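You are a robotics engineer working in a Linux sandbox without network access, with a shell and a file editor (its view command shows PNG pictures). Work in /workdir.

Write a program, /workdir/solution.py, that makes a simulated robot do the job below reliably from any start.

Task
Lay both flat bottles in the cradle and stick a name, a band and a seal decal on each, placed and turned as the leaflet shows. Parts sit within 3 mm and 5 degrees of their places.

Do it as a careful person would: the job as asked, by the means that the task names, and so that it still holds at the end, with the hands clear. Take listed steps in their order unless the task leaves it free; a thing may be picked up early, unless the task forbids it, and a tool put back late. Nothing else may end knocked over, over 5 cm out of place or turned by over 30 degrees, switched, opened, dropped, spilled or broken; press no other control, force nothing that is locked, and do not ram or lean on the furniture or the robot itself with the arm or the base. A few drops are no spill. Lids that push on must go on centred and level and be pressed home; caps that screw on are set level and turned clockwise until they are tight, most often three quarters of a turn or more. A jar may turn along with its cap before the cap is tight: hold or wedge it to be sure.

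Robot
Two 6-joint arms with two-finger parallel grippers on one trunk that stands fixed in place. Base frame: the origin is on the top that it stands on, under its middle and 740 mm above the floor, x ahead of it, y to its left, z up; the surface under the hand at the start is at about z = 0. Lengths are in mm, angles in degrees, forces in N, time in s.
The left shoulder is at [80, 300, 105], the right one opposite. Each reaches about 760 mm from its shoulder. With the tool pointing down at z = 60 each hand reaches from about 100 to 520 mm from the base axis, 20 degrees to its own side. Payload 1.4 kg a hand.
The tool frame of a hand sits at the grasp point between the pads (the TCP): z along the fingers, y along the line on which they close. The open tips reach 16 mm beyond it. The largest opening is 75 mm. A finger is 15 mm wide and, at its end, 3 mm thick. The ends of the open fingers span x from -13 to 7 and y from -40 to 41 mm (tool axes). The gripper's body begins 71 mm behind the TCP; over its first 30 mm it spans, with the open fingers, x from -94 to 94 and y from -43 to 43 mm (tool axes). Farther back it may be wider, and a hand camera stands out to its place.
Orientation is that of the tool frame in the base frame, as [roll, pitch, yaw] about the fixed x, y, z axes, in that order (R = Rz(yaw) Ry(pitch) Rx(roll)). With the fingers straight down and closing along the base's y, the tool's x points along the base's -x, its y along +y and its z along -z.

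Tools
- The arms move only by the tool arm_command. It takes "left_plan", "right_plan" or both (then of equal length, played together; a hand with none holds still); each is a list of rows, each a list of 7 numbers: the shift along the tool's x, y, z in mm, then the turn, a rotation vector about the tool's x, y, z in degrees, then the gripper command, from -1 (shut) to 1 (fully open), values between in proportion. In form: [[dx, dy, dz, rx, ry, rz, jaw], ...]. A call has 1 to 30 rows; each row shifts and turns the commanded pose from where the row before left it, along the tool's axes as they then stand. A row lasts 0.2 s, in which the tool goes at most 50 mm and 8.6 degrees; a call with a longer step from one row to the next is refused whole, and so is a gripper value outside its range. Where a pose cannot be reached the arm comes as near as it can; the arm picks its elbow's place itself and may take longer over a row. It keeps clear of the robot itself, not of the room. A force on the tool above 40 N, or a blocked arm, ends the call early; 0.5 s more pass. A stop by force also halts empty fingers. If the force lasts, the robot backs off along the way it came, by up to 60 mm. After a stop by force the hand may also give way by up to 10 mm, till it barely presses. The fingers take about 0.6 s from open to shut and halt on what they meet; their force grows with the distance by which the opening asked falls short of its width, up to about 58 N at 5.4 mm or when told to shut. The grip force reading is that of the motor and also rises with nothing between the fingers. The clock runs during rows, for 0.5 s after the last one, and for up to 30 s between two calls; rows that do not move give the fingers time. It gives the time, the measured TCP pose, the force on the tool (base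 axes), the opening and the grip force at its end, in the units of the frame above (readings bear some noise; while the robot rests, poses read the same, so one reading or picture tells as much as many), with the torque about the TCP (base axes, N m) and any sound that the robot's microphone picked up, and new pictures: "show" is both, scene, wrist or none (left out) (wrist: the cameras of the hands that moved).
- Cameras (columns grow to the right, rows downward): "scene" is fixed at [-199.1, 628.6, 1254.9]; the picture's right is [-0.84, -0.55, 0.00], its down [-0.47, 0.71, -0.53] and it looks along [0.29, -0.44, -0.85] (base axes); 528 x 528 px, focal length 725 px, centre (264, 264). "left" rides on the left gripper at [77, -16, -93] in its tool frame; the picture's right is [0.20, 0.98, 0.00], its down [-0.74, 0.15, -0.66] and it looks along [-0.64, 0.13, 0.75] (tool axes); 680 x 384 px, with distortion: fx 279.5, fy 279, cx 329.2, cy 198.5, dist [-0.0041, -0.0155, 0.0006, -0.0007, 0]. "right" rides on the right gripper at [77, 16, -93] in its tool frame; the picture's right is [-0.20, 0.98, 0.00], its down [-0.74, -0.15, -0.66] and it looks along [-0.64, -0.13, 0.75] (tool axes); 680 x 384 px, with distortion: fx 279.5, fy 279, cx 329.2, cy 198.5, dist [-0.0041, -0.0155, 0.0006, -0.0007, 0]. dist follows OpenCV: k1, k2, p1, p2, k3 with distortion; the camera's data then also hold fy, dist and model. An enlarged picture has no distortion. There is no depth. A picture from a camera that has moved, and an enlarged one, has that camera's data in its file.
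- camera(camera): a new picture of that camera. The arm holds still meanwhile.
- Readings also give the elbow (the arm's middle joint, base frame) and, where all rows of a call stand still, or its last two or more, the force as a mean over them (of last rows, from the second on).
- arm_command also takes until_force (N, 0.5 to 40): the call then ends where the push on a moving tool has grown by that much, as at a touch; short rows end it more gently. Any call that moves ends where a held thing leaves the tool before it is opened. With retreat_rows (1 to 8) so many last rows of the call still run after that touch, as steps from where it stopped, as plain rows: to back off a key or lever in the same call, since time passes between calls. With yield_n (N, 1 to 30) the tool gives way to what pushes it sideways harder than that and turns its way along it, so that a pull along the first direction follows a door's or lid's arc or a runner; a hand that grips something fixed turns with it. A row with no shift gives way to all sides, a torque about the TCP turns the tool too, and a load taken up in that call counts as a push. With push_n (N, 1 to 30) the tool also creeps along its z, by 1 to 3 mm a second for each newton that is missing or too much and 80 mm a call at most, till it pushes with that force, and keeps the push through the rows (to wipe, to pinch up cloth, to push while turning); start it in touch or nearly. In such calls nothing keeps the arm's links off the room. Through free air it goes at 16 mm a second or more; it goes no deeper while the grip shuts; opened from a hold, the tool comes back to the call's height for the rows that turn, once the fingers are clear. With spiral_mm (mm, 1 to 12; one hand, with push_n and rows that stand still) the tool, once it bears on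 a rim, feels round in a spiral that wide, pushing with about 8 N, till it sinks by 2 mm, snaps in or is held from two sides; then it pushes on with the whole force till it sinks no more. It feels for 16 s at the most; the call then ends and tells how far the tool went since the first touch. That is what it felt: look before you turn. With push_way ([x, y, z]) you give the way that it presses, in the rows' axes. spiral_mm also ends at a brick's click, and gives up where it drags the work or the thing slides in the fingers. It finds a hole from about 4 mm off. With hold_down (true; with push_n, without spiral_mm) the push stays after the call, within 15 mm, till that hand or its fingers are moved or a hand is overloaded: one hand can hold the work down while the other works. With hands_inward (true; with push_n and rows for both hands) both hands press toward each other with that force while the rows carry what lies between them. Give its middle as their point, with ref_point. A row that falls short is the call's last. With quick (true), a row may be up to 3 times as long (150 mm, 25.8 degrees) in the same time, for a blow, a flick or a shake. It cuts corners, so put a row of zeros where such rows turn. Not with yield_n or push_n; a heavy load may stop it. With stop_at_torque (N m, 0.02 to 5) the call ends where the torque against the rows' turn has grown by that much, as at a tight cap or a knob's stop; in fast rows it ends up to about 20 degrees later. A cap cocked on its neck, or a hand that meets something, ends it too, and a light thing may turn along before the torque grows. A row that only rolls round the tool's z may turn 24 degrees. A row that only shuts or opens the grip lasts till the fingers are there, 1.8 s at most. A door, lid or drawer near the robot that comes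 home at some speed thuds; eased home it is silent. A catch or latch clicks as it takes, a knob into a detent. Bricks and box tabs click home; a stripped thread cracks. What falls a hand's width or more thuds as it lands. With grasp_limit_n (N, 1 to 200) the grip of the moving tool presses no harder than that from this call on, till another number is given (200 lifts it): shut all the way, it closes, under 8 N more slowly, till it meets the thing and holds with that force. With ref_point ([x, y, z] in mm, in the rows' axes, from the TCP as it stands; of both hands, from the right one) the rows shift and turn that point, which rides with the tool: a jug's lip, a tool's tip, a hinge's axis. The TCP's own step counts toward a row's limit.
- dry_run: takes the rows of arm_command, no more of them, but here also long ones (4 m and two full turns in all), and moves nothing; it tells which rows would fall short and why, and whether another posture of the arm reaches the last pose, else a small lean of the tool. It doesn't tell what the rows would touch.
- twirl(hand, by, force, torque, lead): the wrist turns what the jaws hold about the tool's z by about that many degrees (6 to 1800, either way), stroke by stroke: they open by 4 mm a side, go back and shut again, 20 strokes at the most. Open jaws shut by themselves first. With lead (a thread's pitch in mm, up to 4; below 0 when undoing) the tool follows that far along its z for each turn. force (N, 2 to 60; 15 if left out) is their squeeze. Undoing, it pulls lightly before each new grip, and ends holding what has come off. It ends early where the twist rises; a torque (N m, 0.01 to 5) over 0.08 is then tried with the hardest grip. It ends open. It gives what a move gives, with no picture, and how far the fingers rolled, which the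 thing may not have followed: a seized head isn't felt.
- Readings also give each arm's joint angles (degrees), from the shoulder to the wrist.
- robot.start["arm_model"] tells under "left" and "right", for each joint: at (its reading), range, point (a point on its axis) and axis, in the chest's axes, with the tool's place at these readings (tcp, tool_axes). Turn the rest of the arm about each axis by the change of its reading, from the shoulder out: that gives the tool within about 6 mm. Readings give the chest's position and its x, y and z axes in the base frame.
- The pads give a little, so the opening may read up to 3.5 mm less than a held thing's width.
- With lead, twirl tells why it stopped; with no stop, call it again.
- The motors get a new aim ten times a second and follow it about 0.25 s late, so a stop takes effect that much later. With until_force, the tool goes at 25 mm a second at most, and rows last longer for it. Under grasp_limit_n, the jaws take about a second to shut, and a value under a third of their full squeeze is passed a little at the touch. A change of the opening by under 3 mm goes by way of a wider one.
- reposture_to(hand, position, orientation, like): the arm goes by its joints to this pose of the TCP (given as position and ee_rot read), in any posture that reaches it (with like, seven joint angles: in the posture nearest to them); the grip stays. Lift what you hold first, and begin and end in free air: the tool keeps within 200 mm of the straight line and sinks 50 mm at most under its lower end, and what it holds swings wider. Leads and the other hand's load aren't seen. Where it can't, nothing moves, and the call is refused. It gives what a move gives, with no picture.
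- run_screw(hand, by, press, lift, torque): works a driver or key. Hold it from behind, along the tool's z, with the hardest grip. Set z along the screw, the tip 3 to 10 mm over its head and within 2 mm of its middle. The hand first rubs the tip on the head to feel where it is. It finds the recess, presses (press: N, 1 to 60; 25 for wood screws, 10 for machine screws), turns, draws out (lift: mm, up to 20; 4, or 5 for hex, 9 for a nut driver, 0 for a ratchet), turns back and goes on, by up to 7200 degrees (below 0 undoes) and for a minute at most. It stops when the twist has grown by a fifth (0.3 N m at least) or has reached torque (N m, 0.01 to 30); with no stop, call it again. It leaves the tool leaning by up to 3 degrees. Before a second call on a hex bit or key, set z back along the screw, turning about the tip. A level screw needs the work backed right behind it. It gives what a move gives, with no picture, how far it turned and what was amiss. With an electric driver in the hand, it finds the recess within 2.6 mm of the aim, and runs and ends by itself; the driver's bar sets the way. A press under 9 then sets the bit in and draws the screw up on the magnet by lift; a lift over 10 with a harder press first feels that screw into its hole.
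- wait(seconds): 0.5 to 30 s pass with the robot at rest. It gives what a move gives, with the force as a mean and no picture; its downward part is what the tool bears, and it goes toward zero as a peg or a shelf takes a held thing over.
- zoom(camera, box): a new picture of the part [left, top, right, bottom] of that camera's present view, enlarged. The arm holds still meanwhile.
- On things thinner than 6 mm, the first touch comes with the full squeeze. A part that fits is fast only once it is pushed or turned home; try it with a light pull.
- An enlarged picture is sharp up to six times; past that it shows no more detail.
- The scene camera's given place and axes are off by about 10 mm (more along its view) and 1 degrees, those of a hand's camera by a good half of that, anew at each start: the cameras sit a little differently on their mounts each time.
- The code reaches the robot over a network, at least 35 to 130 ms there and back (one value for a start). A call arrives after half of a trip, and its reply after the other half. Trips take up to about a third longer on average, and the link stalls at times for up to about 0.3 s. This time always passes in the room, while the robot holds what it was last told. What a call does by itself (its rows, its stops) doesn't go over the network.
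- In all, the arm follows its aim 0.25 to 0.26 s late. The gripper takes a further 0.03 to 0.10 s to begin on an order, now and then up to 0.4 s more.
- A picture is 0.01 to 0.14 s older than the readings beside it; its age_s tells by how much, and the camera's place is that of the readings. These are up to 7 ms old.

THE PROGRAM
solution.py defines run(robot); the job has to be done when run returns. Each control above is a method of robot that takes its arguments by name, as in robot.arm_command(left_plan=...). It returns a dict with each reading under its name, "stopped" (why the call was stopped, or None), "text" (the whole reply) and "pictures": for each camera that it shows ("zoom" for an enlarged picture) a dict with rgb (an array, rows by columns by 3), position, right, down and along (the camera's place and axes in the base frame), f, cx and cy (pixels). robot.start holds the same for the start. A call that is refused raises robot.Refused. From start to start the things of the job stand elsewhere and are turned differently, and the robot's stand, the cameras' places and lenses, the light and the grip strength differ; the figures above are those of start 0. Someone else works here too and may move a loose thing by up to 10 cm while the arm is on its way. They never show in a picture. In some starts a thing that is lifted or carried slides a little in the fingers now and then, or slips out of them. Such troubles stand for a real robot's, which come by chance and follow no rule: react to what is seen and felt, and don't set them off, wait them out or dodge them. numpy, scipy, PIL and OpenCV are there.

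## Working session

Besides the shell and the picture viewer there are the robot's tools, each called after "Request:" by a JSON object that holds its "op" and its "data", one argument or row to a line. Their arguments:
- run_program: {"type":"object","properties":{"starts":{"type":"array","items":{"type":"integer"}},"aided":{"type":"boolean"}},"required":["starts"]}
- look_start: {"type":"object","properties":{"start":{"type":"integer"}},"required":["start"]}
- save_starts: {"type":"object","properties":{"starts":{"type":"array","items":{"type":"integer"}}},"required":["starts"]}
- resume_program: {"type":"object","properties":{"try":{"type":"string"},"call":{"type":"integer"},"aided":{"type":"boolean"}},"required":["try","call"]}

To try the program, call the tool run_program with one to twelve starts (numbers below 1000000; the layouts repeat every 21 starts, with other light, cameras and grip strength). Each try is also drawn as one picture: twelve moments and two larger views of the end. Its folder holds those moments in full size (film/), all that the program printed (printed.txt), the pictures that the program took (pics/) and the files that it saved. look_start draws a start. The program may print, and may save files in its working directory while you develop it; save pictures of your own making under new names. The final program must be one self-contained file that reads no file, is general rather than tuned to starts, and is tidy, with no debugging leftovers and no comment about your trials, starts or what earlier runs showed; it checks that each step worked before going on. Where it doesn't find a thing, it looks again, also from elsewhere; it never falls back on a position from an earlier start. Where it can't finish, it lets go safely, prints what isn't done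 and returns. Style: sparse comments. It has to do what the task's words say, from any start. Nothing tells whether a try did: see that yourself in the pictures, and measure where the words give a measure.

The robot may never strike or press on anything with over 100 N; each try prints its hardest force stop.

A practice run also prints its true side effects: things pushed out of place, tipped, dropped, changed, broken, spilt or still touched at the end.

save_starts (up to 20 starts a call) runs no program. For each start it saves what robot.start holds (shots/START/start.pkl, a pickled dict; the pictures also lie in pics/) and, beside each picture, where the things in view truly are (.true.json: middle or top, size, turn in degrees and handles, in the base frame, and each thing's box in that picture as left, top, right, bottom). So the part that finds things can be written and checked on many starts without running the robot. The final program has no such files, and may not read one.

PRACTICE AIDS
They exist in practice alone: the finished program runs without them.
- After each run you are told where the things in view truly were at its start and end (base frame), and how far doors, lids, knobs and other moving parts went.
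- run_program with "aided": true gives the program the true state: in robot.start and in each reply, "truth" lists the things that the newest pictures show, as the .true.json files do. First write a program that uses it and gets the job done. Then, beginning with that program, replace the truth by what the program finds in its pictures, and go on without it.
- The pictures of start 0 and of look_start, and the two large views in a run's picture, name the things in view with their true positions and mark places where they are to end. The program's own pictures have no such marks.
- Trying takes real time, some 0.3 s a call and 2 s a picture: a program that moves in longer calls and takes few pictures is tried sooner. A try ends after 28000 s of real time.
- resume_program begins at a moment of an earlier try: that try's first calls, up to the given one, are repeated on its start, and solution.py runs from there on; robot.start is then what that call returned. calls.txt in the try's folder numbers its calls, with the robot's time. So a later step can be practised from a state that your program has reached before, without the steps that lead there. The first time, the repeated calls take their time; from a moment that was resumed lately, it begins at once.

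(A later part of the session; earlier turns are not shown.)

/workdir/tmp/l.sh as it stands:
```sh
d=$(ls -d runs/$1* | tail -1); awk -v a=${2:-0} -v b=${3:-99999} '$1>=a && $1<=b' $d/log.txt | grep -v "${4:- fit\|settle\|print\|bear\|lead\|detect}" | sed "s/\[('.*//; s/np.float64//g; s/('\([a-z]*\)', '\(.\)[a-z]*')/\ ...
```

```bash
cd /workdir && cat dev/move.py
```

```text
# ---------------------------------------------------------------- moving the arms

TIP = np.array([-1.0, 0.0, 16.0])
DROOP = np.array([0.0, -0.06, -0.1, -0.02, 0.0, 0.0])
STIFFNESS = np.array([80.0, 80.0, 80.0, 10.0, 10.0, 10.0])  # N m per radian
JOINT_SETS = [list(c) for n in (1, 2, 3, 4, 6) for c in itertools.combinations(range(6), n)]


class Trouble(Exception):
    pass


def read_pose(reply, hand):
    R = Rotation.from_euler("xyz", reply[hand + "_ee_rot"], degrees=True).as_matrix()
    return pose(R, reply[hand + "_position"])


def read_joints(reply, hand):
    q = np.delete(np.array(reply[hand + "_joint angles"], float), 2)
    solved = inverse(hand, read_pose(reply, hand))
    return q if solved is None or np.abs(solved - q).max() > 0.5 else (q + solved) / 2


def slack(hand, q):
    """How far each joint trails its command."""
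    return (0.23, 0.21, 0.2, 0.55, 0.48, 0.34) + (0, 0.066, 0.06, 0, 0, 0) * np.abs(gravity_torque(hand, q))


def tip_error(now, goal):
    turn = untwist(pose(goal[:3, :3] @ now[:3, :3].T))[3:]
    return np.r_[apply(goal, TIP) - apply(now, TIP), turn]


def bearing(hand, q, force):
    """The command under which the fingertips push with a force where they stand."""
    J = np.array([tip_error(forward(hand, q), forward(hand, q + e * 0.01))[:3] * 100 for e in np.eye(6)])
    give = np.degrees(np.degrees(J @ force / 1000) / STIFFNESS)
    return np.clip(q + give + np.tanh(give / 0.3) * slack(hand, q), LIMITS[:, 0] + 0.3, LIMITS[:, 1] - 0.3)


def shifted(T, x=0.0, y=0.0, z=0.0):
    return pose(None, (x, y, z)) @ T


class Arms:
    """Keeps track of both arms' commands and brings the tools to true poses."""

    def __init__(self, robot):
        self.robot, self.reply = robot, robot.start
        self.cmd = {h: self.q(h) for h in SIDE}
        self.gap = {h: self.opening(h) for h in SIDE}
        self.adrift = set(SIDE)
        self.lens = {h: View(robot.start["pictures"][h]) for h in SIDE}
        self.belief = Belief({h: inv(read_pose(self.reply, h)) @ self.lens[h].told for h in SIDE})

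    def q(self, h):
        return read_joints(self.reply, h)

    def opening(self, h):
        return self.reply[h + "_finger_gap"]

    def stance(self, h):
        return Stance(h, self.q(h), self.cmd[h] - self.q(h), self.opening(h))

    def tool(self, h):
        return self.belief.tool(self.stance(h))

    def rows(self, h, start, plan, gaps):
        """Rows as the robot rounds them, and the command that they truly lead to."""
        aim, rows = forward(h, start), []
        for q, gap in zip(plan, gaps):
            v = untwist(inv(aim) @ forward(h, q))
            v = np.r_[v[:3].round(1), v[3:].round(2)]
            aim = aim @ twist(v)
            rows.append([*map(float, v), float(min(1.0, gap / 37.5 - 1))])
        end = inverse(h, aim)
        return rows, plan[-1] if end is None or np.abs(end - plan[-1]).max() > 0.5 else end

    def divided(self, h, a, b, mm):
        """Joint commands from a to b, in steps that fit into a row."""
        for n in itertools.count(int(np.abs(b - a).max() / 8) + 1):
            qs = [a + (b - a) * k / n for k in range(1, n + 1)]
            steps = np.array(self.rows(h, a, qs, [0] * n)[0])
            if np.linalg.norm(steps[:, :3], axis=1).max() < mm and np.linalg.norm(steps[:, 3:6], axis=1).max() < 8.2:
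                return qs

    def send(self, h, way, gaps=None, mm=35.0, **options):
        """Plays joint commands, at least one row for each; tells whether the arm went through with them.

        The robot may take a bending decal for one that has left the fingers, so that stop doesn't end the move."""
        legs = zip([self.cmd[h], *way], way, [self.gap[h]] * len(way) if gaps is None else gaps)
        plan, gaps = zip(*[(q, gap) for a, b, gap in legs for q in self.divided(h, a, b, mm)])
        before, done, pinching = self.q(h), True, self.opening(h) < 3
        for k in range(0, len(plan), 30):
            rows, self.cmd[h] = self.rows(h, self.cmd[h], plan[k:k + 30], gaps[k:k + 30])
            self.reply = self.robot.arm_command(**{h + "_plan": rows}, **options)
            self.gap[h] = gaps[k + len(rows) - 1]
            if self.reply["stopped"] or re.search("out of reach|leant on", self.reply["text"]):
                note("stopped:", self.reply["stopped"] or "text")
                self.cmd[h], done = self.q(h), False
                self.adrift.add(h)
                alarm = re.search(r"row (\d+).*left the tool", self.reply["stopped"] or "")
                if alarm and pinching:
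                    k += max(int(alarm[1]), 1)
                    done = k >= len(plan) or self.send(h, plan[k:] + plan[-1:], gaps[k:] + gaps[-1:], mm, **options)
                break
        self.belief.moved(h, np.abs(self.q(h) - before).max())
        return done

    def grip(self, h, gap, **options):
        self.send(h, [self.cmd[h]], [gap], **options)

    def resync(self, h):
        """Rows are relative, so stops and rounding lead the command astray; this sets it anew as an absolute pose."""
        T = forward(h, self.cmd[h])
        position, angles = T[:3, 3].round(), Rotation.from_matrix(T[:3, :3]).as_euler("xyz", degrees=True).round(1)
        q = inverse(h, pose(Rotation.from_euler("xyz", angles, degrees=True).as_matrix(), position))
        if q is None:
            return
        try:
            self.reply = self.robot.reposture_to(hand=h, position=position.tolist(), orientation=angles.tolist(),
                                                 like=np.insert(q, 2, 0).tolist())
            self.cmd[h] = q
            self.adrift.discard(h)
        except self.robot.Refused:
            pass

    def follow(self, h, way, mm=35.0):
        """Goes along a path that is straight in the joints."""
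        done = self.send(h, way[1:] + way[-1:], mm=mm)
        if done and h in self.adrift:
            self.resync(h)
        return done

    def glide(self, h, targets, mm=5.0, beyond=0.0):
        """Goes in straight lines through true poses, each joint led by its slack and at most `beyond` its limit."""
        A, at, cmd, plan = self.tool(h), self.q(h), self.cmd[h], []
        for T in targets:
            v = untwist(inv(A) @ T)
            n = int(max(np.linalg.norm(v[:3]) / mm, np.linalg.norm(v[3:]) / 4)) + 1
            for k in range(1, n + 1):
                q = self.belief.joints(h, A @ twist(v * k / n), cmd - at)
                if joint_room(q) < 0.3 - beyond or np.abs(q - at).max() > 25:
                    raise Trouble("a pose is out of reach")
                moving = np.abs(q - at) > 0.15
                cmd = np.where(moving, q + np.sign(q - at) * slack(h, q) + DROOP, cmd)
                at = np.where(moving, q, at)
                plan.append(np.clip(cmd, LIMITS[:, 0] + 0.3, LIMITS[:, 1] - 0.3))
            A = T
        return self.send(h, plan + plan[-1:])

    def settle(self, h, T, tol=0.9, tries=8, care=(1, 1, 1)):
        """Nudges as few joints as will do, since each one moves in small jerks. Gives the tip's distance.

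        Care: how much a miss counts along each of the tool's axes."""
        weight = np.diag([1, 1, 1, 0.55, 0.55, 0.55])
        weight[:3, :3] = np.diag(care) @ T[:3, :3].T
        for left in range(tries, -1, -1):
            miss = weight @ tip_error(self.tool(h), T)
            off = np.linalg.norm(miss[:3])
            note("    try", miss.round(1))
            if not left or off > 15 or (off < tol and np.linalg.norm(miss[3:]) < 0.85 / min(care)):
                note("  settle", tries - left, miss.round(1))
                return off
            q, best = self.q(h), (np.inf, None)
            J = np.array([weight @ tip_error(forward(h, q), forward(h, q + e * 0.01)) * 100 for e in np.eye(6)]).T
            for joints in JOINT_SETS:
                A, step = J[:, joints], np.zeros(6)
                step[joints] = np.linalg.solve(A.T @ A + 0.05 * np.eye(len(joints)), A.T @ miss)
                cost = np.sum((J @ step - miss) ** 2) + 0.13 ** 2 * np.sum(A ** 2)
                if cost < best[0] and np.abs(step[joints]).min() > 0.12 and joint_room(q + step) > 1.1:
                    best = cost, step
            if best[1] is None:
                return off
            step, lag, play = best[1], self.cmd[h] - q - DROOP, slack(h, q)
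            lead = np.maximum(play, np.sign(step) * lag - 0.5 * np.abs(step)) * np.sign(step)
            cmd = q + DROOP + np.where(step != 0, step + lead, np.clip(lag, -0.6 * play, 0.6 * play))
            if not self.send(h, [cmd, cmd]):
                return off

    def bear(self, h, newtons):
        """Presses the fingertips down. Gives the force felt."""
        q = self.q(h)
        give = bearing(h, q, (0, 0, -newtons)) - q
        n = int(np.abs(give).max() / 2) + 3
        self.send(h, [q + give * min(k / n, 1) for k in range(1, n + 4)])
        note("  bear", self.reply[h + "_ft_force"], tip_error(forward(h, q), forward(h, self.q(h))).round(1))
        return self.reply[h + "_ft_force"][2]

    def ease(self, h):
        q, give = self.q(h), self.cmd[h] - self.q(h)
        n = int(np.abs(give).max() / 2) + 3
        self.send(h, [q + give * k / n for k in range(n - 1, -1, -1)])
        if h in self.adrift:
            self.resync(h)

    def reach(self, h, T, mm=5.0, tol=0.9, tries=8):
        if not self.glide(h, [T], mm):
            raise Trouble("the %s arm was stopped" % h)
        return self.settle(h, T, tol, tries)
```

```bash
cd /workdir && sh tmp/l.sh 135_start113 235 370 ' fit\|settle\|print\|bear\|detect\|try\|lead\|stops so far'; echo; sh tmp/l.sh 135_start116 215 330 ' fit\|settle\|print\|bear\|detect\|try\|lead\|stops so far'
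```

```text
235 push 12 34 4 [-14. 1.] 16.0 [2.5, -10.9, -0.9] [-5.4 -4.3 -1.2 3.3]
236 push 13 48 4 [-21. 15.] 16.0 [3.0, -10.6, 0.5] [-6.7 -5. -1.6 0.9]
237 conveyed [ 136.18 -160.5 5.02] 
242 slid Push(hand='right', spot=7) [48.54 4.43] [ 150.33 -160.29 5.28] 
242 effort right inf 70 [ 150.33 -160.29 5.28]
242 nudge left [-13. 65.] 32 [ 154.31 -192.03] 10.240838043578016
251 push 0 -9 0 [-2. 9.] 2.5 [0.6, 0.4, -0.1] [ 0.8 -0.2 -0.4 0.1]
252 push 1 2 0 [ 2. -2.] 4.0 [0.1, 4.3, -1.3] [-1.5 2.1 0.2 -0.4]
253 push 2 2 0 [ 1. -2.] 4.0 [-0.8, 8.0, -1.8] [-5. 1. -0. -0.2]
254 push 3 2 0 [ 1. -2.] 5.5 [-1.0, 9.5, -1.6] [-4.8 0.8 -0.1 -0.3]
255 push 4 2 0 [ 2. -3.] 7.0 [-1.4, 8.9, -0.7] [-5.2 0.9 -0. -0.3]
256 push 5 3 0 [ 2. -3.] 8.5 [-1.5, 11.0, -0.9] [-4.9 0.9 -0. -0.3]
257 push 6 3 0 [ 2. -3.] 10.0 [-2.0, 13.2, -1.9] [-5. 1. -0. -0.4]
258 push 7 8 1 [4. 0.] 11.5 [-1.0, 12.1, -2.2] [-5.9 1.8 0.1 0.7]
259 push 8 9 1 [ 3. -1.] 11.5 [-2.2, 16.6, -1.5] [-6.2 1.6 -0. 0.3]
260 push 9 12 1 [ 3. -3.] 13.0 [-1.9, 13.8, -2.5] [-7.5 1.6 -0.1 -0. ]
261 TEXT stopped in row 4 (left hand): the arm was blocked (hand on something outside); the commanded pose is now the measured one
261 stopped: stopped in row 4 (left hand): the arm was blocked (hand on something outside); the commanded pose is now the measured one
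263 conveyed [ 152.64 -163.28 6.74] 
264 TROUBLE the feeder doesn't slide
268 slid Push(hand='left', spot=2) [12.22 1.71] [ 152.08 -172.39 7. ] 
268 effort right inf 68.40773476121444 [ 152.08 -172.39 7. ]
268 nudge left [-13. 65.] 16 [ 154.2 -188.24] 9.476636630578836
277 push 0 -8 0 [-1. 8.] 2.5 [0.8, -0.8, 1.0] [-0.8 0.2 0.1 0.8]
278 push 1 2 0 [ 0. -2.] 4.0 [0.1, 3.7, -1.7] [-2.7 2.2 0.2 0.6]
279 push 2 1 0 [ 1. -1.] 4.0 [-1.5, 7.2, -2.1] [-5.5 1.2 -0.2 -0. ]
280 push 3 1 0 [ 0. -1.] 5.5 [-1.5, 7.1, -0.9] [-5.6 0.8 -0.3 -0. ]
281 push 4 2 0 [ 0. -2.] 7.0 [-0.5, 9.5, -2.0] [-5.1 0.7 -0.3 -0.2]
282 push 5 2 0 [ 1. -2.] 8.5 [-1.7, 9.9, -2.0] [-5.2 0.8 -0.3 -0.3]
283 push 6 3 0 [ 1. -3.] 10.0 [-1.6, 13.7, -4.0] [-5.6 0.9 -0.3 -0.4]
284 push 7 3 0 [ 1. -3.] 11.5 [-1.3, 14.7, -3.0] [-5.8 1.1 -0.3 -0.5]
285 push 8 12 1 [ 3. -4.] 13.0 [-1.8, 13.4, -3.1] [-8.2 2.9 0.2 1.2]
286 push 9 15 2 [4. 2.] 13.0 [-2.0, 13.0, -2.5] [-9.5 2. -0.2 1.5]
287 TEXT stopped in row 4 (left hand): the arm was blocked (hand on something outside); the commanded pose is now the measured one
287 stopped: stopped in row 4 (left hand): the arm was blocked (hand on something outside); the commanded pose is now the measured one
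289 conveyed [ 155.49 -175.46 9.37] 
290 TROUBLE the feeder doesn't slide
292 loose 91 168 0.4 98 0.4
294 slid Push(hand='left', spot=2) [14.83 1.06] [ 155.6 -186.79 8.06] 
294 effort right inf 27.12802607930594 [ 155.6 -186.79 8.06]
294 nudge left [-13. 65.] 8 [ 156.72 -194.72] 9.301465617952825
302 push 0 -9 0 [-1. 9.] 2.5 [-0.7, 1.0, 0.5] [ 0.2 -0.4 0.7 0.2]
303 push 1 1 0 [ 0. -1.] 4.0 [-0.5, 2.8, -0.2] [-3.7 1.9 0.8 0.3]
304 push 2 2 0 [-1. -2.] 4.0 [-1.6, 5.3, -2.0] [-5.6 1.1 0.6 0.4]
305 push 3 2 0 [-1. -2.] 5.5 [-1.3, 7.7, -1.3] [-5.5 0.8 0.5 0.2]
306 push 4 3 0 [-1. -3.] 7.0 [-1.5, 9.9, -1.7] [-5.4 0.7 0.5 0. ]
307 push 5 3 0 [-1. -3.] 8.5 [-1.7, 9.5, -1.1] [-5.5 0.7 0.5 0. ]
308 push 6 4 0 [-2. -4.] 10.0 [-1.4, 10.5, -3.1] [-6.1 0.8 0.5 0.2]
309 push 7 3 0 [-1. -3.] 11.5 [-1.4, 13.0, -2.7] [-5.6 0.7 0.4 0. ]
310 TEXT stopped in row 4 (left hand): the arm was blocked (hand on something outside); the commanded pose is now the measured one
310 stopped: stopped in row 4 (left hand): the arm was blocked (hand on something outside); the commanded pose is now the measured one
312 conveyed [ 157.58 -175.24 8.95] 
313 TROUBLE the feeder doesn't slide
317 slid Push(hand='left', spot=2) [0.29 0.02] [ 155.31 -186.8 8.04] 
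317 effort right inf 30.40897418412959 [ 155.31 -186.8 8.04]
317 nudge left [-13. 65.] 8 [ 156.43 -194.72] 9.283694792638924
325 push 0 -8 0 [-2. 8.] 2.5 [0.1, 0.8, 1.1] [-0.7 -0.1 0.3 -0.1]
326 push 1 2 0 [-1. -2.] 4.0 [0.0, 1.9, -1.7] [-4.5 2.1 0.7 0.1]
327 push 2 2 0 [-1. -2.] 4.0 [-1.0, 6.4, 1.1] [-5.8 1.2 0.6 0.1]
328 push 3 3 0 [-1. -3.] 5.5 [-1.3, 7.3, -1.9] [-6.4 0.9 0.6 0. ]
329 push 4 3 0 [ 1. -3.] 7.0 [-0.6, 7.8, -0.3] [-6. 0.7 0.4 -0.2]
330 push 5 3 0 [-0. -3.] 8.5 [-1.5, 10.0, -1.6] [-5.8 0.6 0.5 -0.1]
331 push 6 4 0 [-1. -4.] 10.0 [-1.6, 11.8, -0.2] [-6. 0.7 0.5 0. ]
332 push 7 4 1 [-1. 4.] 11.5 [-1.4, 12.8, -0.5] [-6.4 0.8 0.5 1.3]
333 push 8 4 1 [0. 4.] 13.0 [-3.4, 14.1, -1.7] [-6.5 0.9 0.4 0.7]
334 TEXT stopped in row 4 (left hand): the arm was blocked (hand on something outside); the commanded pose is now the measured one
334 stopped: stopped in row 4 (left hand): the arm was blocked (hand on something outside); the commanded pose is now the measured one
336 conveyed [ 154.05 -189.38 9.11] 
337 TROUBLE the feeder doesn't slide
341 slid Push(hand='left', spot=2) [8.94 1.92] [ 157.26 -195.53 9.97] 
341 effort right inf 14.094310229464952 [ 157.26 -195.53 9.97]
341 better place 39.83161359874565 Hold(hand='right', end=-1, tilt=45) (array([ 330. , -270.53]), -36.0)
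347 loose 71 147 0.3 111 2.0

215 push 6 3 0 [-3. 1.] 10.0 [8.7, 3.2, -0.1] [ 1.2 0.4 -1.8 0.4]
216 push 7 14 1 [-1. -2.] 10.0 [7.4, 2.4, -1.4] [ 0.1 1.3 -3.8 6. ]
217 conveyed [ 145.17 -185.45 14.12] 
222 slid Push(hand='right', spot=1) [10.42 7.41] [ 150.19 -187.85 22.4 ] 
222 effort right inf 15.788278086181847 [ 150.19 -187.85 22.4 ]
222 nudge left [-13. 65.] 32 [ 163.33 -217.02] 27.359271408338074
231 push 0 -8 0 [-4. 7.] 2.5 [-0.2, -1.2, 1.2] [-0.6 -0.1 0.8 0.1]
232 push 1 2 0 [ 0. -2.] 4.0 [-1.9, 4.3, -1.2] [-4.7 1.9 1.4 -0.4]
233 push 2 2 0 [ 1. -2.] 4.0 [-4.3, 5.6, -0.6] [-6.3 0.8 0.8 -0.3]
234 push 3 3 0 [ 2. -3.] 5.5 [-3.3, 7.6, -2.0] [-6.4 0.7 0.8 -0.3]
235 push 4 3 0 [ 2. -3.] 7.0 [-2.8, 7.5, 0.4] [-6.5 0.7 0.7 -0.4]
236 push 5 4 0 [ 3. -3.] 8.5 [-3.7, 8.9, -0.9] [-6.4 0.7 0.6 -0.4]
237 push 6 4 0 [ 3. -3.] 10.0 [-4.9, 11.2, -0.2] [-6.5 0.8 0.6 -0.5]
238 push 7 5 1 [2. 5.] 11.5 [-6.0, 12.5, -1.8] [-6.6 0.8 0.7 0.7]
239 TEXT stopped in row 4 (left hand): the arm was blocked (hand on something outside); the commanded pose is now the measured one
239 stopped: stopped in row 4 (left hand): the arm was blocked (hand on something outside); the commanded pose is now the measured one
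241 conveyed [ 145.66 -178.36 21.84] 
242 TROUBLE the feeder doesn't slide
246 slid Push(hand='left', spot=2) [0.62 0. ] [ 150.44 -188.42 22.4 ] 
246 effort right inf 15.31280107743666 [ 150.44 -188.42 22.4 ]
246 nudge left [-13. 65.] 32 [ 163.58 -217.58] 27.359871467508952
254 push 0 -8 0 [-3. 8.] 2.5 [0.2, -0.3, -0.4] [-0.4 -0.3 0.6 -0.5]
255 push 1 2 0 [ 1. -2.] 4.0 [-2.0, 2.5, -1.1] [-4.3 1.9 1.3 -0.8]
256 push 2 3 0 [ 1. -2.] 4.0 [-2.4, 6.0, -1.1] [-5.6 0.9 1. -0.2]
257 push 3 3 0 [ 2. -2.] 5.5 [-3.0, 5.1, 0.5] [-5.5 0.5 0.9 -0.4]
258 push 4 3 0 [ 3. -3.] 7.0 [-3.1, 6.8, 0.9] [-5.5 0.6 0.7 -0.4]
259 push 5 4 0 [ 3. -3.] 8.5 [-4.5, 9.2, -0.1] [-5.8 0.7 0.6 -0.5]
260 push 6 4 0 [ 4. -3.] 10.0 [-5.4, 11.4, -0.7] [-5.4 0.7 0.6 -0.5]
261 TEXT stopped in row 4 (left hand): the arm was blocked (hand on something outside); the commanded pose is now the measured one
261 stopped: stopped in row 4 (left hand): the arm was blocked (hand on something outside); the commanded pose is now the measured one
263 conveyed [ 147.04 -184.64 21.68] 
264 TROUBLE the feeder doesn't slide
268 slid Push(hand='left', spot=2) [0.03 0.01] [ 150.41 -188.39 22.41] 
268 effort right inf 15.327372645836604 [ 150.41 -188.39 22.41]
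268 nudge left [-13. 65.] 32 [ 163.57 -217.56] 27.372446265114306
275 push 0 -8 0 [-3. 8.] 2.5 [-0.5, -0.2, 1.1] [-0.4 -0.1 0.4 0.1]
276 push 1 1 0 [ 2. -1.] 4.0 [-1.1, 3.7, -0.8] [-4.2 2. 0.9 -0.6]
277 push 2 2 0 [ 3. -1.] 4.0 [-2.9, 6.3, 0.5] [-6.6 1. 0.8 -0.4]
278 push 3 3 0 [ 3. -2.] 5.5 [-2.8, 6.8, -0.8] [-7. 0.9 0.8 -0.4]
279 push 4 3 0 [ 4. -2.] 7.0 [-3.9, 9.9, -1.9] [-7. 0.8 0.7 -0.5]
280 push 5 4 0 [ 4. -3.] 8.5 [-3.9, 9.2, -0.4] [-7.3 0.8 0.7 -0.4]
281 push 6 4 0 [ 5. -3.] 10.0 [-5.2, 10.0, 0.1] [-7. 0.7 0.6 -0.5]
282 TEXT stopped in row 4 (left hand): the arm was blocked (hand on something outside); the commanded pose is now the measured one
282 stopped: stopped in row 4 (left hand): the arm was blocked (hand on something outside); the commanded pose is now the measured one
284 conveyed [ 149.12 -182.52 21.75] 
285 TROUBLE the feeder doesn't slide
289 slid Push(hand='left', spot=2) [0.27 0.04] [ 150.6 -188.19 22.45] 
289 effort right inf 15.06895615205184 [ 150.6 -188.19 22.45]
289 nudge left [ 7. 65.] 32 [ 162.82 -217.76] 22.453366410827808
297 push 0 -8 0 [-3. 8.] 2.5 [-0.4, 1.1, 0.9] [-1. -0. 0.4 -0. ]
298 push 1 2 0 [-1. -2.] 4.0 [-0.2, 3.4, -1.0] [-4.6 2.4 0.7 0. ]
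299 push 2 2 0 [-1. -3.] 4.0 [-2.1, 5.0, -0.7] [-6.5 1. 0.5 0. ]
300 push 3 3 0 [-1. -3.] 5.5 [-2.3, 5.6, -1.0] [-6.7 0.7 0.6 -0. ]
301 push 4 3 0 [ 0. -4.] 7.0 [-3.5, 10.6, -1.7] [-6.3 0.7 0.6 -0.1]
302 push 5 3 0 [ 0. -4.] 8.5 [-4.8, 10.4, -1.8] [-6.6 0.7 0.6 -0.2]
303 push 6 4 0 [ 0. -4.] 10.0 [-5.3, 12.3, -0.5] [-6.8 0.8 0.6 -0.2]
304 push 7 4 1 [-2. 3.] 11.5 [-4.2, 12.0, -1.5] [-7.3 0.9 0.6 -0.3]
305 push 8 4 1 [-2. 3.] 13.0 [-5.6, 13.9, -2.1] [-7.2 0.9 0.6 -0.3]
306 TEXT stopped in row 3 (left hand): the arm was blocked (hand on something outside); the commanded pose is now the measured one
306 stopped: stopped in row 3 (left hand): the arm was blocked (hand on something outside); the commanded pose is now the measured one
308 conveyed [ 148.46 -180.55 23.1 ] 
309 TROUBLE the feeder doesn't slide
313 slid Push(hand='left', spot=4) [0.57 0. ] [ 150.84 -188.7 22.46] 
313 effort right inf 14.844634739732896 [ 150.84 -188.7 22.46]
313 better place 35.735216249342095 Hold(hand='right', end=-1, tilt=45) (array([ 330. , -213.7]), -36.0)
319 loose 87 161 2.6 134 2.0
```

```bash
cd /workdir && cat dev/decals.py
```

```text
# ---------------------------------------------------------------- the decals

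Carry = namedtuple("Carry", "pinch stand source stopover")
DABS = {"name": [(0, 0), (14, 0), (26, 0), (-14, 0), (-26, 0)],
        "band": [(0, 0), (10, 0), (18, 0), (-10, 0), (-18, 0)],
        "seal": [(0, 0), (10, 0), (-10, 0), (0, 8), (0, -8)]}


class Labeller(Mover):
    """Peels the decals off their feeders and sticks them on."""

    def __init__(self, robot):
        super().__init__(robot)
        self.prints = {}

    def close_up(self, h, T, kind, margin):
        return self.shoot(h, patch(T, DECALS[kind].length / 2 + margin, DECALS[kind].width / 2 + margin, 0))

    def learn(self, side):
        """Takes the look of a feeder's decals while they are still untouched."""
        key, places, decals = ("feeder", side), [], [(kind, side) for kind in DECALS]
        for _ in range(3):
            h = self.locate(key, away=places).stance.hand
            view = self.shoot(h, patch(self.on_feeder(decals[0]), 40, 68, 0))
            self.update(view, [key])
            for decal in decals:
                look = Print(decal[0], view, inv(self.belief.camera(view)) @ self.on_feeder(decal))
                note("print", decal, round(look.quality, 1))
                if decal not in self.prints or look.quality > self.prints[decal].quality:
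                    self.prints[decal] = look
            if min(self.prints[decal].quality for decal in decals) > 6:
                return
            places.append(view.told[:3, 3])

    def measure(self, view, decal, place, **options):
        found = self.prints[decal].find(view, inv(self.belief.camera(view)) @ place, **options)
        note("measure", view.stance.hand[0], decal, round(found[0], 2), found[1], round(found[2], 1), "true", relative(self, decal), truth(self, decal[0]))
        return found

    def gauge(self, h, decal, **options):
        """Measures a decal against its bottle, both in one enlarged picture."""
        key = ("bottle", decal[1])
        self.belief.loosen(key, (2.0, 0.4, 0.4))
        view = self.shoot(h, self.extent(key))
        trust = 0.5 if key in self.update(view, [key])[1] else 1.0
        score, offset, height = self.measure(view, decal, self.on_bottle(decal), **options)
        return trust * score, offset, height

    def find_on_feeder(self, decal):
        side, places = self.slots[decal][0], []
        for reach in (9, 20, 40):
            view = self.locate(("feeder", side), away=places)
            close = self.close_up(view.stance.hand, self.on_feeder(decal), decal[0], reach + 3)
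            score, offset, _ = self.measure(close, decal, self.on_feeder(decal), reach=reach)
            if score > 0.55:
                if np.abs(offset).max() > 1.2:
                    self.slots[decal] = side, self.slots[decal][1] @ flat_pose(*offset)
                return
            places.append(view.told[:3, 3])
        del self.slots[decal]
        raise Trouble("the decal is no longer on its feeder")

    def peel(self, decal, pinch):
        """Scoops up the overhanging flap and pulls the decal off. Gives the fingertips' distance from the fold."""
        h, kind, key, pitch = pinch.hand, decal[0], ("feeder", self.slots[decal][0]), pinch.pick
        gaps, way = scoop_path(kind, pitch, pinch.skew)

        def at(tip):
            return pinch_pose(fold_frame(self.on_feeder(decal), kind), pinch, pitch, *tip, self.gap[h])

        def still_there(reach=3, shoved=0):
            place = self.on_feeder(decal) @ pose(None, (shoved, 0, 0))
            return self.measure(self.close_up(h, place, kind, 12 + shoved), decal, place, reach=reach)[0]

        self.park(OTHER[h])
        self.grip(h, gaps[0])
        self.travel_to(h, at(way[0] + 22 * ray(pitch) + (0, 10)))
        for tip in (way[0] + 22 * ray(pitch), way[0]):
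            if not self.expect(h, key) and still_there() < 0.5:
                raise Trouble("the feeder isn't where it was")
            self.reach(h, at(tip), 4, 1.2, 4)
        self.update(self.shoot(h))
        self.spy("behind", decal, h)
        self.reach(h, at(way[1]), 2, 1.2)
        self.spy("under", decal, h)
        for gap in gaps[1:]:
            self.glide(h, [at(tip) for tip in way[2 if gap == gaps[1] else -1:]], 2)
            self.settle(h, at(way[-1]), 1.1, 8, (0.4, 1, 0.5))
            self.spy("ready", decal, h)
            self.grip(h, gap, grasp_limit_n=6)
        self.grip(h, 0, grasp_limit_n=200)
        self.spy("shut", decal, h)
        tip = apply(inv(fold_frame(self.on_feeder(decal), kind)) @ self.tool(h), TIP)[[0, 2]]
        stand, arc = float(tip @ ray(pitch)), [at(tip) for tip in peel_path(kind, pitch, tip)]
        note("stand", tip, stand)
        self.glide(h, arc, 3, beyond=5)
        self.spy("peeled", decal, h)
        if tip_error(self.tool(h), arc[-1])[2] > 14:
            self.glide(h, arc[1:2], 3, beyond=5)
            self.grip(h, gaps[0])
            raise Trouble("the decal doesn't come off")
        if still_there(20, 15) > 0.5:
            raise Trouble("the decal stayed on the feeder")
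        out = inv(at((0, 0)))[:3, :3] @ self.on_feeder(decal)[:3, :3] @ rot("y", pitch)[:, 0]
        self.holding[h] = decal, np.array([(*(TIP + out * s), 13) for s in np.arange(8, DECALS[kind].length - 12, 12)])
        return stand

    def lay(self, decal, pinch, stand):
        """Draws the decal down from its far end, lifting it again until it lies right. Gives its place and height."""
        h, kind, pitch, aim, trail = pinch.hand, decal[0], pinch.lay, flat_pose(-1.1, 0, 0), np.zeros(6)
        arc, rise, eyes, landings = fold_path(kind, pitch, stand), fold_path(kind, pitch, stand, -1), [h], []

        def at(tip):
            return pinch_pose(fold_frame(self.on_bottle(decal) @ aim, kind), pinch, pitch, *tip, 0)

        def post_lookout(away=()):
            poses = [at(tip) for tip in (arc[0], arc[-1] + (0, 22), (-DECALS[kind].flap - 6, 25))]
            cost, eye, q = self.lookout(decal, h, poses, away)
            note("lookout", cost)
            if cost < 130 + 80 * len(away):
                self.travel(eye, q, False)
                self.update(self.shoot(eye))
                eyes[:] = eye, h

        def observe():
            for attempt in range(3):
                for eye in eyes:
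                    found = self.gauge(eye, decal, held=True, reach=9 + 4 * attempt)
                    if found[0] > (0.6, 0.5, 0.4)[attempt]:
                        return found[1:]
                post_lookout([(self.tool(eyes[0]) @ self.belief.mount(eyes[0]))[:3, 3]])
            raise Trouble("the decal can't be seen on the bottle")

        self.travel_to(h, at(arc[-1] + (0, 22)))
        post_lookout()
        for z in (10, 3):
            self.update(self.shoot(h))
            self.reach(h, at(arc[-1] + (0, z)), 4, 1.5, 3)
        self.glide(h, [at(tip) for tip in arc[:1:-1]], 2.5)
        for attempt in range(10):
            self.update(self.shoot(h))
            self.settle(h, at(arc[2]), 0.7, 6)
            self.glide(h, [at(arc[1]), at(arc[0] - (0, 0.5))], 2)
            for _ in range(3):
                if self.bear(h, 5) > 3 or tip_error(self.tool(h), at(arc[0]))[2] > 6:
                    break
            self.ease(h)
            offset, height = observe()
            landings.append(offset)
            near = math.hypot(*offset[:2]) < 1.4 + 0.1 * attempt and abs(offset[2]) < 2.4 + 0.15 * attempt
            if near or attempt == 9 or attempt > 1 and np.ptp(landings[-3:], axis=0).max() < 0.3:
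                break
            now = inv(self.on_bottle(decal)) @ self.tool(h) @ inv(at(arc[0])) @ self.on_bottle(decal) @ aim
            note("now", untwist(now), "aim", untwist(aim))
            lift = [shifted(self.tool(h), *(at(tip) - at(arc[0]))[:3, 3]) for tip in (*rise[1:], rise[-1] + (0, 5))]
            now = flat_pose(*now[:2, 3], yaw_of(now), np.clip(now[2, 3] + 0.5, -4, 2))
            trail = (trail + untwist(inv(aim) @ now) * (1, 1, 0, 0, 0, 1)) / 2
            aim = inv(flat_pose(*offset)) @ now @ twist(-trail)
            self.glide(h, lift + [at(tip) for tip in (arc[-1] + (0, 4), *arc[:1:-1])], 3)
        snapshot(self, "letgo", decal, pinch, offset, height)
        return lambda: self.on_bottle(decal) @ flat_pose(*offset), height

    def set_aside(self, decal, pinch, stand, slot, pinned):
        """Lays a decal on a feeder, its flap over the edge."""
        h, key, arc = pinch.hand, ("feeder", slot[0]), fold_path(decal[0], pinch.lay, stand, 3)

        def place():
            return self.belief.thing(key) @ slot[1]

        def at(tip):
            return pinch_pose(fold_frame(place(), decal[0]), pinch, pinch.lay, *tip, 0)

        self.travel_to(h, at(arc[-1] + (0, 22)))
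        for z in (10, 3):
            self.expect(h, key)
            self.reach(h, at(arc[-1] + (0, z)), 4, 1.5, 3)
        self.glide(h, [at(tip) for tip in arc[:1:-1]], 2.5)
        self.update(self.shoot(h))
        self.settle(h, at(arc[2]), 0.9, 6)
        self.glide(h, [at(arc[1]), at(arc[0])], 2)
        self.settle(h, at(arc[0]), 1.2, 3)
        self.spy("aside", decal, h)
        self.finish(decal, pinch, place, 0, pinned)
        self.slots[decal] = slot

    def finish(self, decal, pinch, place, height, pinned):
        """Lets go while the free hand holds the decal down, since the glue on the lower finger can drag it away."""
        h, free, spot = pinch.hand, OTHER[pinch.hand], pin_spot(decal[0])
        R = self.choose_pin(h, self.tool(h), place(), decal[0]) if pinned else None
        if R is None:
            return self.let_go(decal, pinch, place(), height)
        self.grip(free, 0)
        self.travel_to(free, standoff(dab_pose(place(), R, spot)), False)
        self.update(self.shoot(free))
        down = dab_pose(place(), R, spot)
        self.reach(free, shifted(down, z=7), 4, 1.2, 4)
        if not self.dab(free, down, 10):
            raise Trouble("the decal couldn't be held down")
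        self.spy("pinned", decal, h)
        self.let_go(decal, pinch, place(), height)
        self.ease(free)
        self.glide(free, [shifted(self.tool(free), z=7), standoff(down)], 5)

    def cramp(self, h, T):
        """How near the command for pressing at a pose comes to the mast, which the robot would refuse."""
        balls = arm_balls(h, bearing(h, self.belief.joints(h, T), (0, 0, -12)), hand_balls(h, 0))
        return 2 * max(0, 30 - ball_gaps(balls[2:], MAST).min())

    def choose_pin(self, h, T, place, kind):
        """How to turn the free hand so that it can press down the decal that hand h holds at T and then leaves."""
        free, spot, options = OTHER[h], pin_spot(kind), []
        ends = [self.belief.joints(h, shifted(T, *place[:3, :3] @ v)) for v in ((0, 0, 0), (-DECALS[kind].flap, 0, 25))]
        holder = np.concatenate([self.true_body(h, q, 13) for q in ends if q is not None])
        as_read = arm_balls(h, ends[0], hand_balls(h, 0)) - (0, 0, 0, 12)
        for lean, toward, roll in itertools.product(range(0, 50, 12), range(0, 360, 30), range(0, 360, 30)):
            R = rot("z", toward) @ rot("y", lean) @ rot("z", roll - toward) @ rot("y", 180)
            poses = dab_pose(place, R, spot, 2), standoff(dab_pose(place, R, spot))
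            qs = [self.belief.joints(free, T) for T in poses]
            room = min(map(joint_room, qs))
            if room < 3 or toward and not lean:
                continue
            gaps = np.min([ball_gaps(self.true_body(free, q, 0), holder) for q in qs], 0)
            near = min(gaps[:-N_TIP].min(), gaps.min() + 7)
            strain = self.strain(free, [(T, 0) for T in poses], other=as_read) if near > 8 else None
            if strain is not None:
                strain += 2 * self.cramp(free, poses[0])
                options.append((0.4 * lean + 0.5 * strain + max(20 - near, 0) + max(15 - room, 0), len(options), R,
                                (lean, toward, roll, near, room, strain)))
        note("pin", len(options), options and min(options)[::3])
        return min(options)[2] if options else None

    def first_pinned(self, ways, kind, place):
        """The first of these ways to lay a decal that leaves the free hand room to hold it down."""
        for cost, pinch in ways[:30]:
            T = pinch_pose(fold_frame(place, kind), pinch, pinch.lay, *0.45 * DECALS[kind].flap * ray(pinch.lay), 0)
            if cost < ways[0][0] + 40 and self.choose_pin(pinch.hand, T, place, kind) is not None:
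                return cost, pinch
        return np.inf, None

    def let_go(self, decal, pinch, place, height):
        """Lowers the flap on the finger that its glue clings to, and draws that finger off level with the bottle."""
        h, flap, frame, along = pinch.hand, DECALS[decal[0]].flap, fold_frame(place, decal[0]), ray(pinch.lay)
        T, low = self.tool(h), skim_height(pinch.lay, pinch.skew)
        tip = apply(inv(frame) @ T, TIP)[[0, 2]]
        depth = np.clip(flap - (tip - (0, np.clip(height, 0, 3))) @ along, 3, flap - 2)
        flattest = math.degrees(math.asin(min((low + depth * along[1]) / flap, 1)))
        wide = np.clip(depth * math.tan(math.radians(min(pinch.lay - flattest, 65))) + 4, 9, 13)
        start = tip + along[::-1] * (-wide / 2, wide / 2)
        way = [(flap + 1) * ray(angle) - depth * along for angle in np.linspace(pinch.lay - 20, flattest, 3)]
        way = np.minimum.accumulate([start] + [np.maximum(p, (-99, low)) for p in way + [(-flap - 4, low)]])[1:]
        note("let go", tip, round(depth, 1), round(flattest), round(wide), start, way.round(1).tolist())

        def at(lower):
            x, z = lower - start
            return shifted(T, *frame[:3, :3] @ (x, 0, z))

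        self.spy("down", decal, h)
        self.grip(h, wide)
        self.holding.pop(h, None)
        self.spy("open", decal, h)
        if not self.glide(h, [at(p) for p in way], 1):
            self.glide(h, [at(way[-1])], 1)
        self.spy("off", decal, h)
        self.glide(h, [at(way[-1] + (-2, 4)), at(way[-1] + (-2, 25))], 3)

    def choose_dab(self, decal):
        options = []
        for h, yaw, lean, tip in itertools.product(SIDE, range(0, 360, 90), (0, -12, 12, -24, 24, -36, 36), (0, -15, 15)):
            R = rot("z", yaw_of(self.on_bottle(decal)) + yaw) @ rot("x", lean) @ rot("y", 180 + tip)
            cost = 0.6 * abs(lean) + abs(tip) + 15 * (yaw % 180 == 0) + 10 * (np.abs(self.q(h) - PARK).max() < 5)
            if not options or cost < min(options)[0]:
                spots = DABS[decal[0]]
                steps = [(dab_pose(self.on_bottle(decal), R, spot, z), 0) for spot in spots[2::2] for z in (2, 25)]
                strain = self.strain(h, steps)
                if strain is not None:
                    options.append((cost + strain + max(self.cramp(h, T) for T, _ in steps), len(options), h, R))
        if not options:
            raise Trouble("no hand can press the decal on")
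        return min(options)[2:]

    def dab(self, h, down, newtons):
        """Comes down from above to a pose, deeper if need be, and stays there pressing."""
        for depth in (0.5, 2.5, 4.5):
            rise = max(0, down[2, 3] + 7 - self.tool(h)[2, 3])
            self.glide(h, [shifted(self.tool(h), z=rise), shifted(down, z=7), shifted(down, z=-depth)], 3)
            if self.bear(h, newtons) > 0.58 * newtons:
                return True
            self.ease(h)
        return False

    def press(self, decal):
        h, R = self.choose_dab(decal)
        note("dab", h, R[:, 2], R[:, 1])
        self.park(OTHER[h])
        self.grip(h, 0)
        self.travel_to(h, dab_pose(self.on_bottle(decal), R, (0, 0), 25))
        self.update(self.shoot(h))
        for spot in DABS[decal[0]]:
            if not self.dab(h, dab_pose(self.on_bottle(decal), R, spot), 12):
                raise Trouble("the decal couldn't be pressed on")
            self.ease(h)
        self.glide(h, [shifted(self.tool(h), z=30)], 5)

    def inspect(self, decal):
        """The decal's distance from its place and its turn, or None if it isn't seen there."""
        places = []
        for _ in range(3):
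            view = self.locate(("bottle", decal[1]), away=places)
            score, (x, y, turn), _ = self.gauge(view.stance.hand, decal)
            if score > 0.6:
                return math.hypot(x, y), abs(turn)
            places.append(view.told[:3, 3])
        return None

    def choose_stopover(self, decal, failed):
        """A pinch that brings a decal to a free slot on the other feeder, where a better one can take it over."""
        source, goal, options = self.slots[decal], self.on_bottle(decal), []
        side = OTHER[source[0]]
        for y in (d.on_feeder[1] for d in DECALS.values()):
            if all(abs(T[1, 3] - y) > 30 for _, T in self.stock(side)):
                self.slots[decal] = slot = side, flat_pose(DECALS[decal[0]].on_feeder[0] + 1, y, 0, LINER_Z + 0.3)
                place, onward = self.on_feeder(decal), self.first_pinned(self.ways_to_carry(decal, goal, []), decal[0], goal)
                self.slots[decal] = source
                cost, pinch = self.first_pinned(self.ways_to_carry(decal, place, failed), decal[0], place)
                note("stopover", y, onward, cost, pinch)
                if onward[1] and pinch:
                    options.append((cost + onward[0], y, pinch, slot))
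        return min(options)[2:] if options else None

    def fetch(self, decal, failed):
        """Picks a decal up, if possible in a way that hasn't failed yet."""
        self.find_on_feeder(decal)
        ways = self.ways_to_carry(decal, self.on_bottle(decal), failed)
        pinch, stopover = self.first_pinned(ways, decal[0], self.on_bottle(decal))[1], None
        if pinch is None and self.slots[decal][0] == decal[1]:
            self.locate(("feeder", OTHER[decal[1]]))
            pinch, stopover = self.choose_stopover(decal, failed) or (None, None)
        pinch = pinch or ways and ways[0][1]
        if not pinch:
            self.present(self.slots[decal][0])
            raise Trouble("no hand can carry it there")
        note(decal, ways and ways[0][0], pinch, stopover and stopover[1][:2, 3])
        failed.append(pinch[:3])
        stand = self.peel(decal, pinch)
        failed.pop()
        return Carry(pinch, stand, self.slots.pop(decal), stopover)

    def stick(self, decal):
        failed, carry, reason = [], None, "it isn't to be seen on the bottle"
        self.load(decal[1], 1.2)
        for left in range(9, -1, -1):
            try:
                if decal in self.slots:
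                    carry = self.fetch(decal, failed)
                if self.holding and carry.stopover:
                    self.set_aside(decal, carry.pinch, carry.stand, carry.stopover, left > 4)
                    continue
                if self.holding:
                    self.finish(decal, carry.pinch, *self.lay(decal, carry.pinch, carry.stand), left > 1)
                if not self.inspect(decal):
                    break
                return self.press(decal)
            except Trouble as trouble:
                note("TROUBLE", decal, trouble)
                reason = trouble
                self.free_hands()
                if self.holding and not carry.stopover:
                    lay = np.clip(carry.pinch.lay + self.rng.choice((-5, 5)), 40, 90)
                    carry = carry._replace(pinch=carry.pinch._replace(lay=lay))
        if self.holding:
            try:
                self.set_aside(decal, carry.pinch._replace(lay=carry.pinch.pick), carry.stand, carry.source, False)
            finally:
                self.holding.clear()
        raise Trouble(reason)

    def spy(self, *a):
        pass


# ---------------------------------------------------------------- the job

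def attempt(job, what, step, *arguments):
    try:
        return step(*arguments)
    except (Trouble, job.robot.Refused) as trouble:
        print("Trouble with %s: %s" % (what, trouble))
        job.free_hands()


def work(job):
    """Does the job; gives what a last look finds undone."""
    job.survey()
    for side in SIDE:
        job.learn(side)
    loaded = [side for side in SIDE if attempt(job, "the %s bottle" % side, job.load, side)]
    checkpoint(job, "bottles")
    for side in loaded:
        attempt(job, "the %s feeder" % side, job.present, side)
    checkpoint(job, "feeders")
    for decal in itertools.product(DECALS, loaded):
        attempt(job, "the %s %s" % decal[::-1], job.stick, decal)
        checkpoint(job, "".join(decal))
    undone = ["the %s feeder isn't back in its place" % key[1] for key in list(job.homes)
              if not attempt(job, "the %s feeder" % key[1], job.put_back, key)]
    for side in SIDE:
        if side not in loaded or not attempt(job, "the %s bottle" % side, job.load, side, 1.1):
            undone.append("the %s bottle isn't seated in the cradle" % side)
        for kind in DECALS:
            error = attempt(job, "the %s %s" % (side, kind), job.inspect, (kind, side))
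            if not error or error[0] > 3 or error[1] > 5:
                undone.append("the %s %s isn't in its place" % (side, kind))
    return undone


def finish_job(job):
    try:
        undone = work(job)
    except (Trouble, job.robot.Refused) as trouble:
        undone = ["no bottle is laid or labelled, since %s" % trouble]
    for h in SIDE:
        attempt(job, "the %s arm" % h, job.park, h)
    print("Not done: %s." % "; ".join(undone) if undone else "Both bottles lie in the cradle with their three decals.")
```

```bash
cd /workdir && sh tmp/l.sh 135_start120 355 470 ' fit\|settle\|print\|detect\|try\|lead\|stops so far'; tail -25 runs/135_start120/printed.txt | cut -c1-250
```

```text
357 measure r name-r 0.92 [-0.04 -0.42 0.01] 1.0 true ([0.0, 0.0], 0, 60.0, 0) 
357 dab right [ 0. 0. -1.] [-1. 0. 0.]
363 bear [-1.1, 0.7, 16.1] [-0.5 0.5 -0.4 0.1 0.2 0. ]
366 bear [-1.1, 0.0, 13.7] [-1.2 0.3 -0.7 0. 0.4 -0. ]
369 bear [-1.8, -0.3, 15.7] [-1.7 0.6 -0.4 0.2 0.6 -0. ]
372 bear [0.7, -0.6, 15.4] [-1.4 0.5 -0.3 -0. 0.3 0. ]
375 bear [-0.7, -0.6, 13.4] [-0.9 0.6 -0.7 -0. 0.3 0.1]
378 CHECKPOINT nameright 378 t 700.5
380 seat error left [-0.6 -0.04 0. 0.14]
384 measure l band-l 0.85 [-0.19 0.37 -0.03] 1.0 true None 
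384 pin 0 []
387 pin 77 ((8.334192539638554), (12, 300, 0, (16.546924635530274), 17.206400860012337, (0.16223435033765554)))
387 pin 0 []
387 pin 0 []
387 pin 0 []
387 pin 0 []
387 pin 0 []
387 pin 1 ((30.360738329756394), (48, 90, 300, (8.839261670243609), 43.714435534374495, 0.0))
387 stopover 3.0 (0.4, Pinch(hand='left', flip=0, skew=0, pick=45, lay=50)) 16.42966731723088 Pinch(hand='right', flip=1, skew=30, pick=45, lay=45)
387 band-l 51.97990664658424 Pinch(hand='right', flip=1, skew=30, pick=45, lay=45) [-37.5 3. ]
409 stand [-4.4 5.83] 7.231707021751533
411 measure r band-l 0.15 [0. 0. 0.] 0.0 true None 
424 pin 1 ((31.187769975412643), (48, 90, 300, (8.01223002458736), 43.71767338134832, 0.0))
433 TEXT stopped in row 9 (left hand): the arm was blocked; the commanded pose is now the measured one
433 stopped: stopped in row 9 (left hand): the arm was blocked; the commanded pose is now the measured one
433 bear [-0.1, -0.9, 0.0] [ 4.2 -6.8 2.8 -1.8 -0.9 -0. ]
437 TEXT stopped in row 9 (left hand): the arm was blocked; the commanded pose is now the measured one
437 stopped: stopped in row 9 (left hand): the arm was blocked; the commanded pose is now the measured one
437 bear [0.9, -0.8, -0.5] [ 1.4 -5.5 2.6 -1.5 -0.6 -0.2]
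441 TEXT stopped in row 9 (left hand): the arm was blocked; the commanded pose is now the measured one
441 stopped: stopped in row 9 (left hand): the arm was blocked; the commanded pose is now the measured one
441 bear [0.5, -0.1, 0.1] [ 3.7 -6.7 2.6 -1.7 -0.6 -0.1]
443 TROUBLE band-l the decal couldn't be held down
467 pin 1 ((30.612097465993813), (48, 90, 300, (8.58790253400619), 43.71825467284391, 0.0))
443 TROUBLE ('band', 'left') the decal couldn't be held down
512 TROUBLE ('band', 'left') the decal stayed on the feeder
542 TROUBLE ('band', 'left') the decal stayed on the feeder
552 TROUBLE ('band', 'left') no hand can carry it there
557 TROUBLE ('band', 'left') no hand can carry it there
562 TROUBLE ('band', 'left') no hand can carry it there
567 TROUBLE ('band', 'left') no hand can carry it there
572 TROUBLE ('band', 'left') no hand can carry it there
577 TROUBLE ('band', 'left') no hand can carry it there
Trouble with the left band: no hand can carry it there
Trouble with the left seal: it isn't to be seen on the bottle
Not done: the left band isn't in its place; the left seal isn't in its place.
calls 955 [('nl', [1.0, 0.0], 0), ('nr', [0.0, -1.0], 0), ('bl', 0, 0), ('br', [-1.0, 1.0], 0), ('sl', [12.0, 2.0], 5), ('sr', [0.0, -1.0], 0)]
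```

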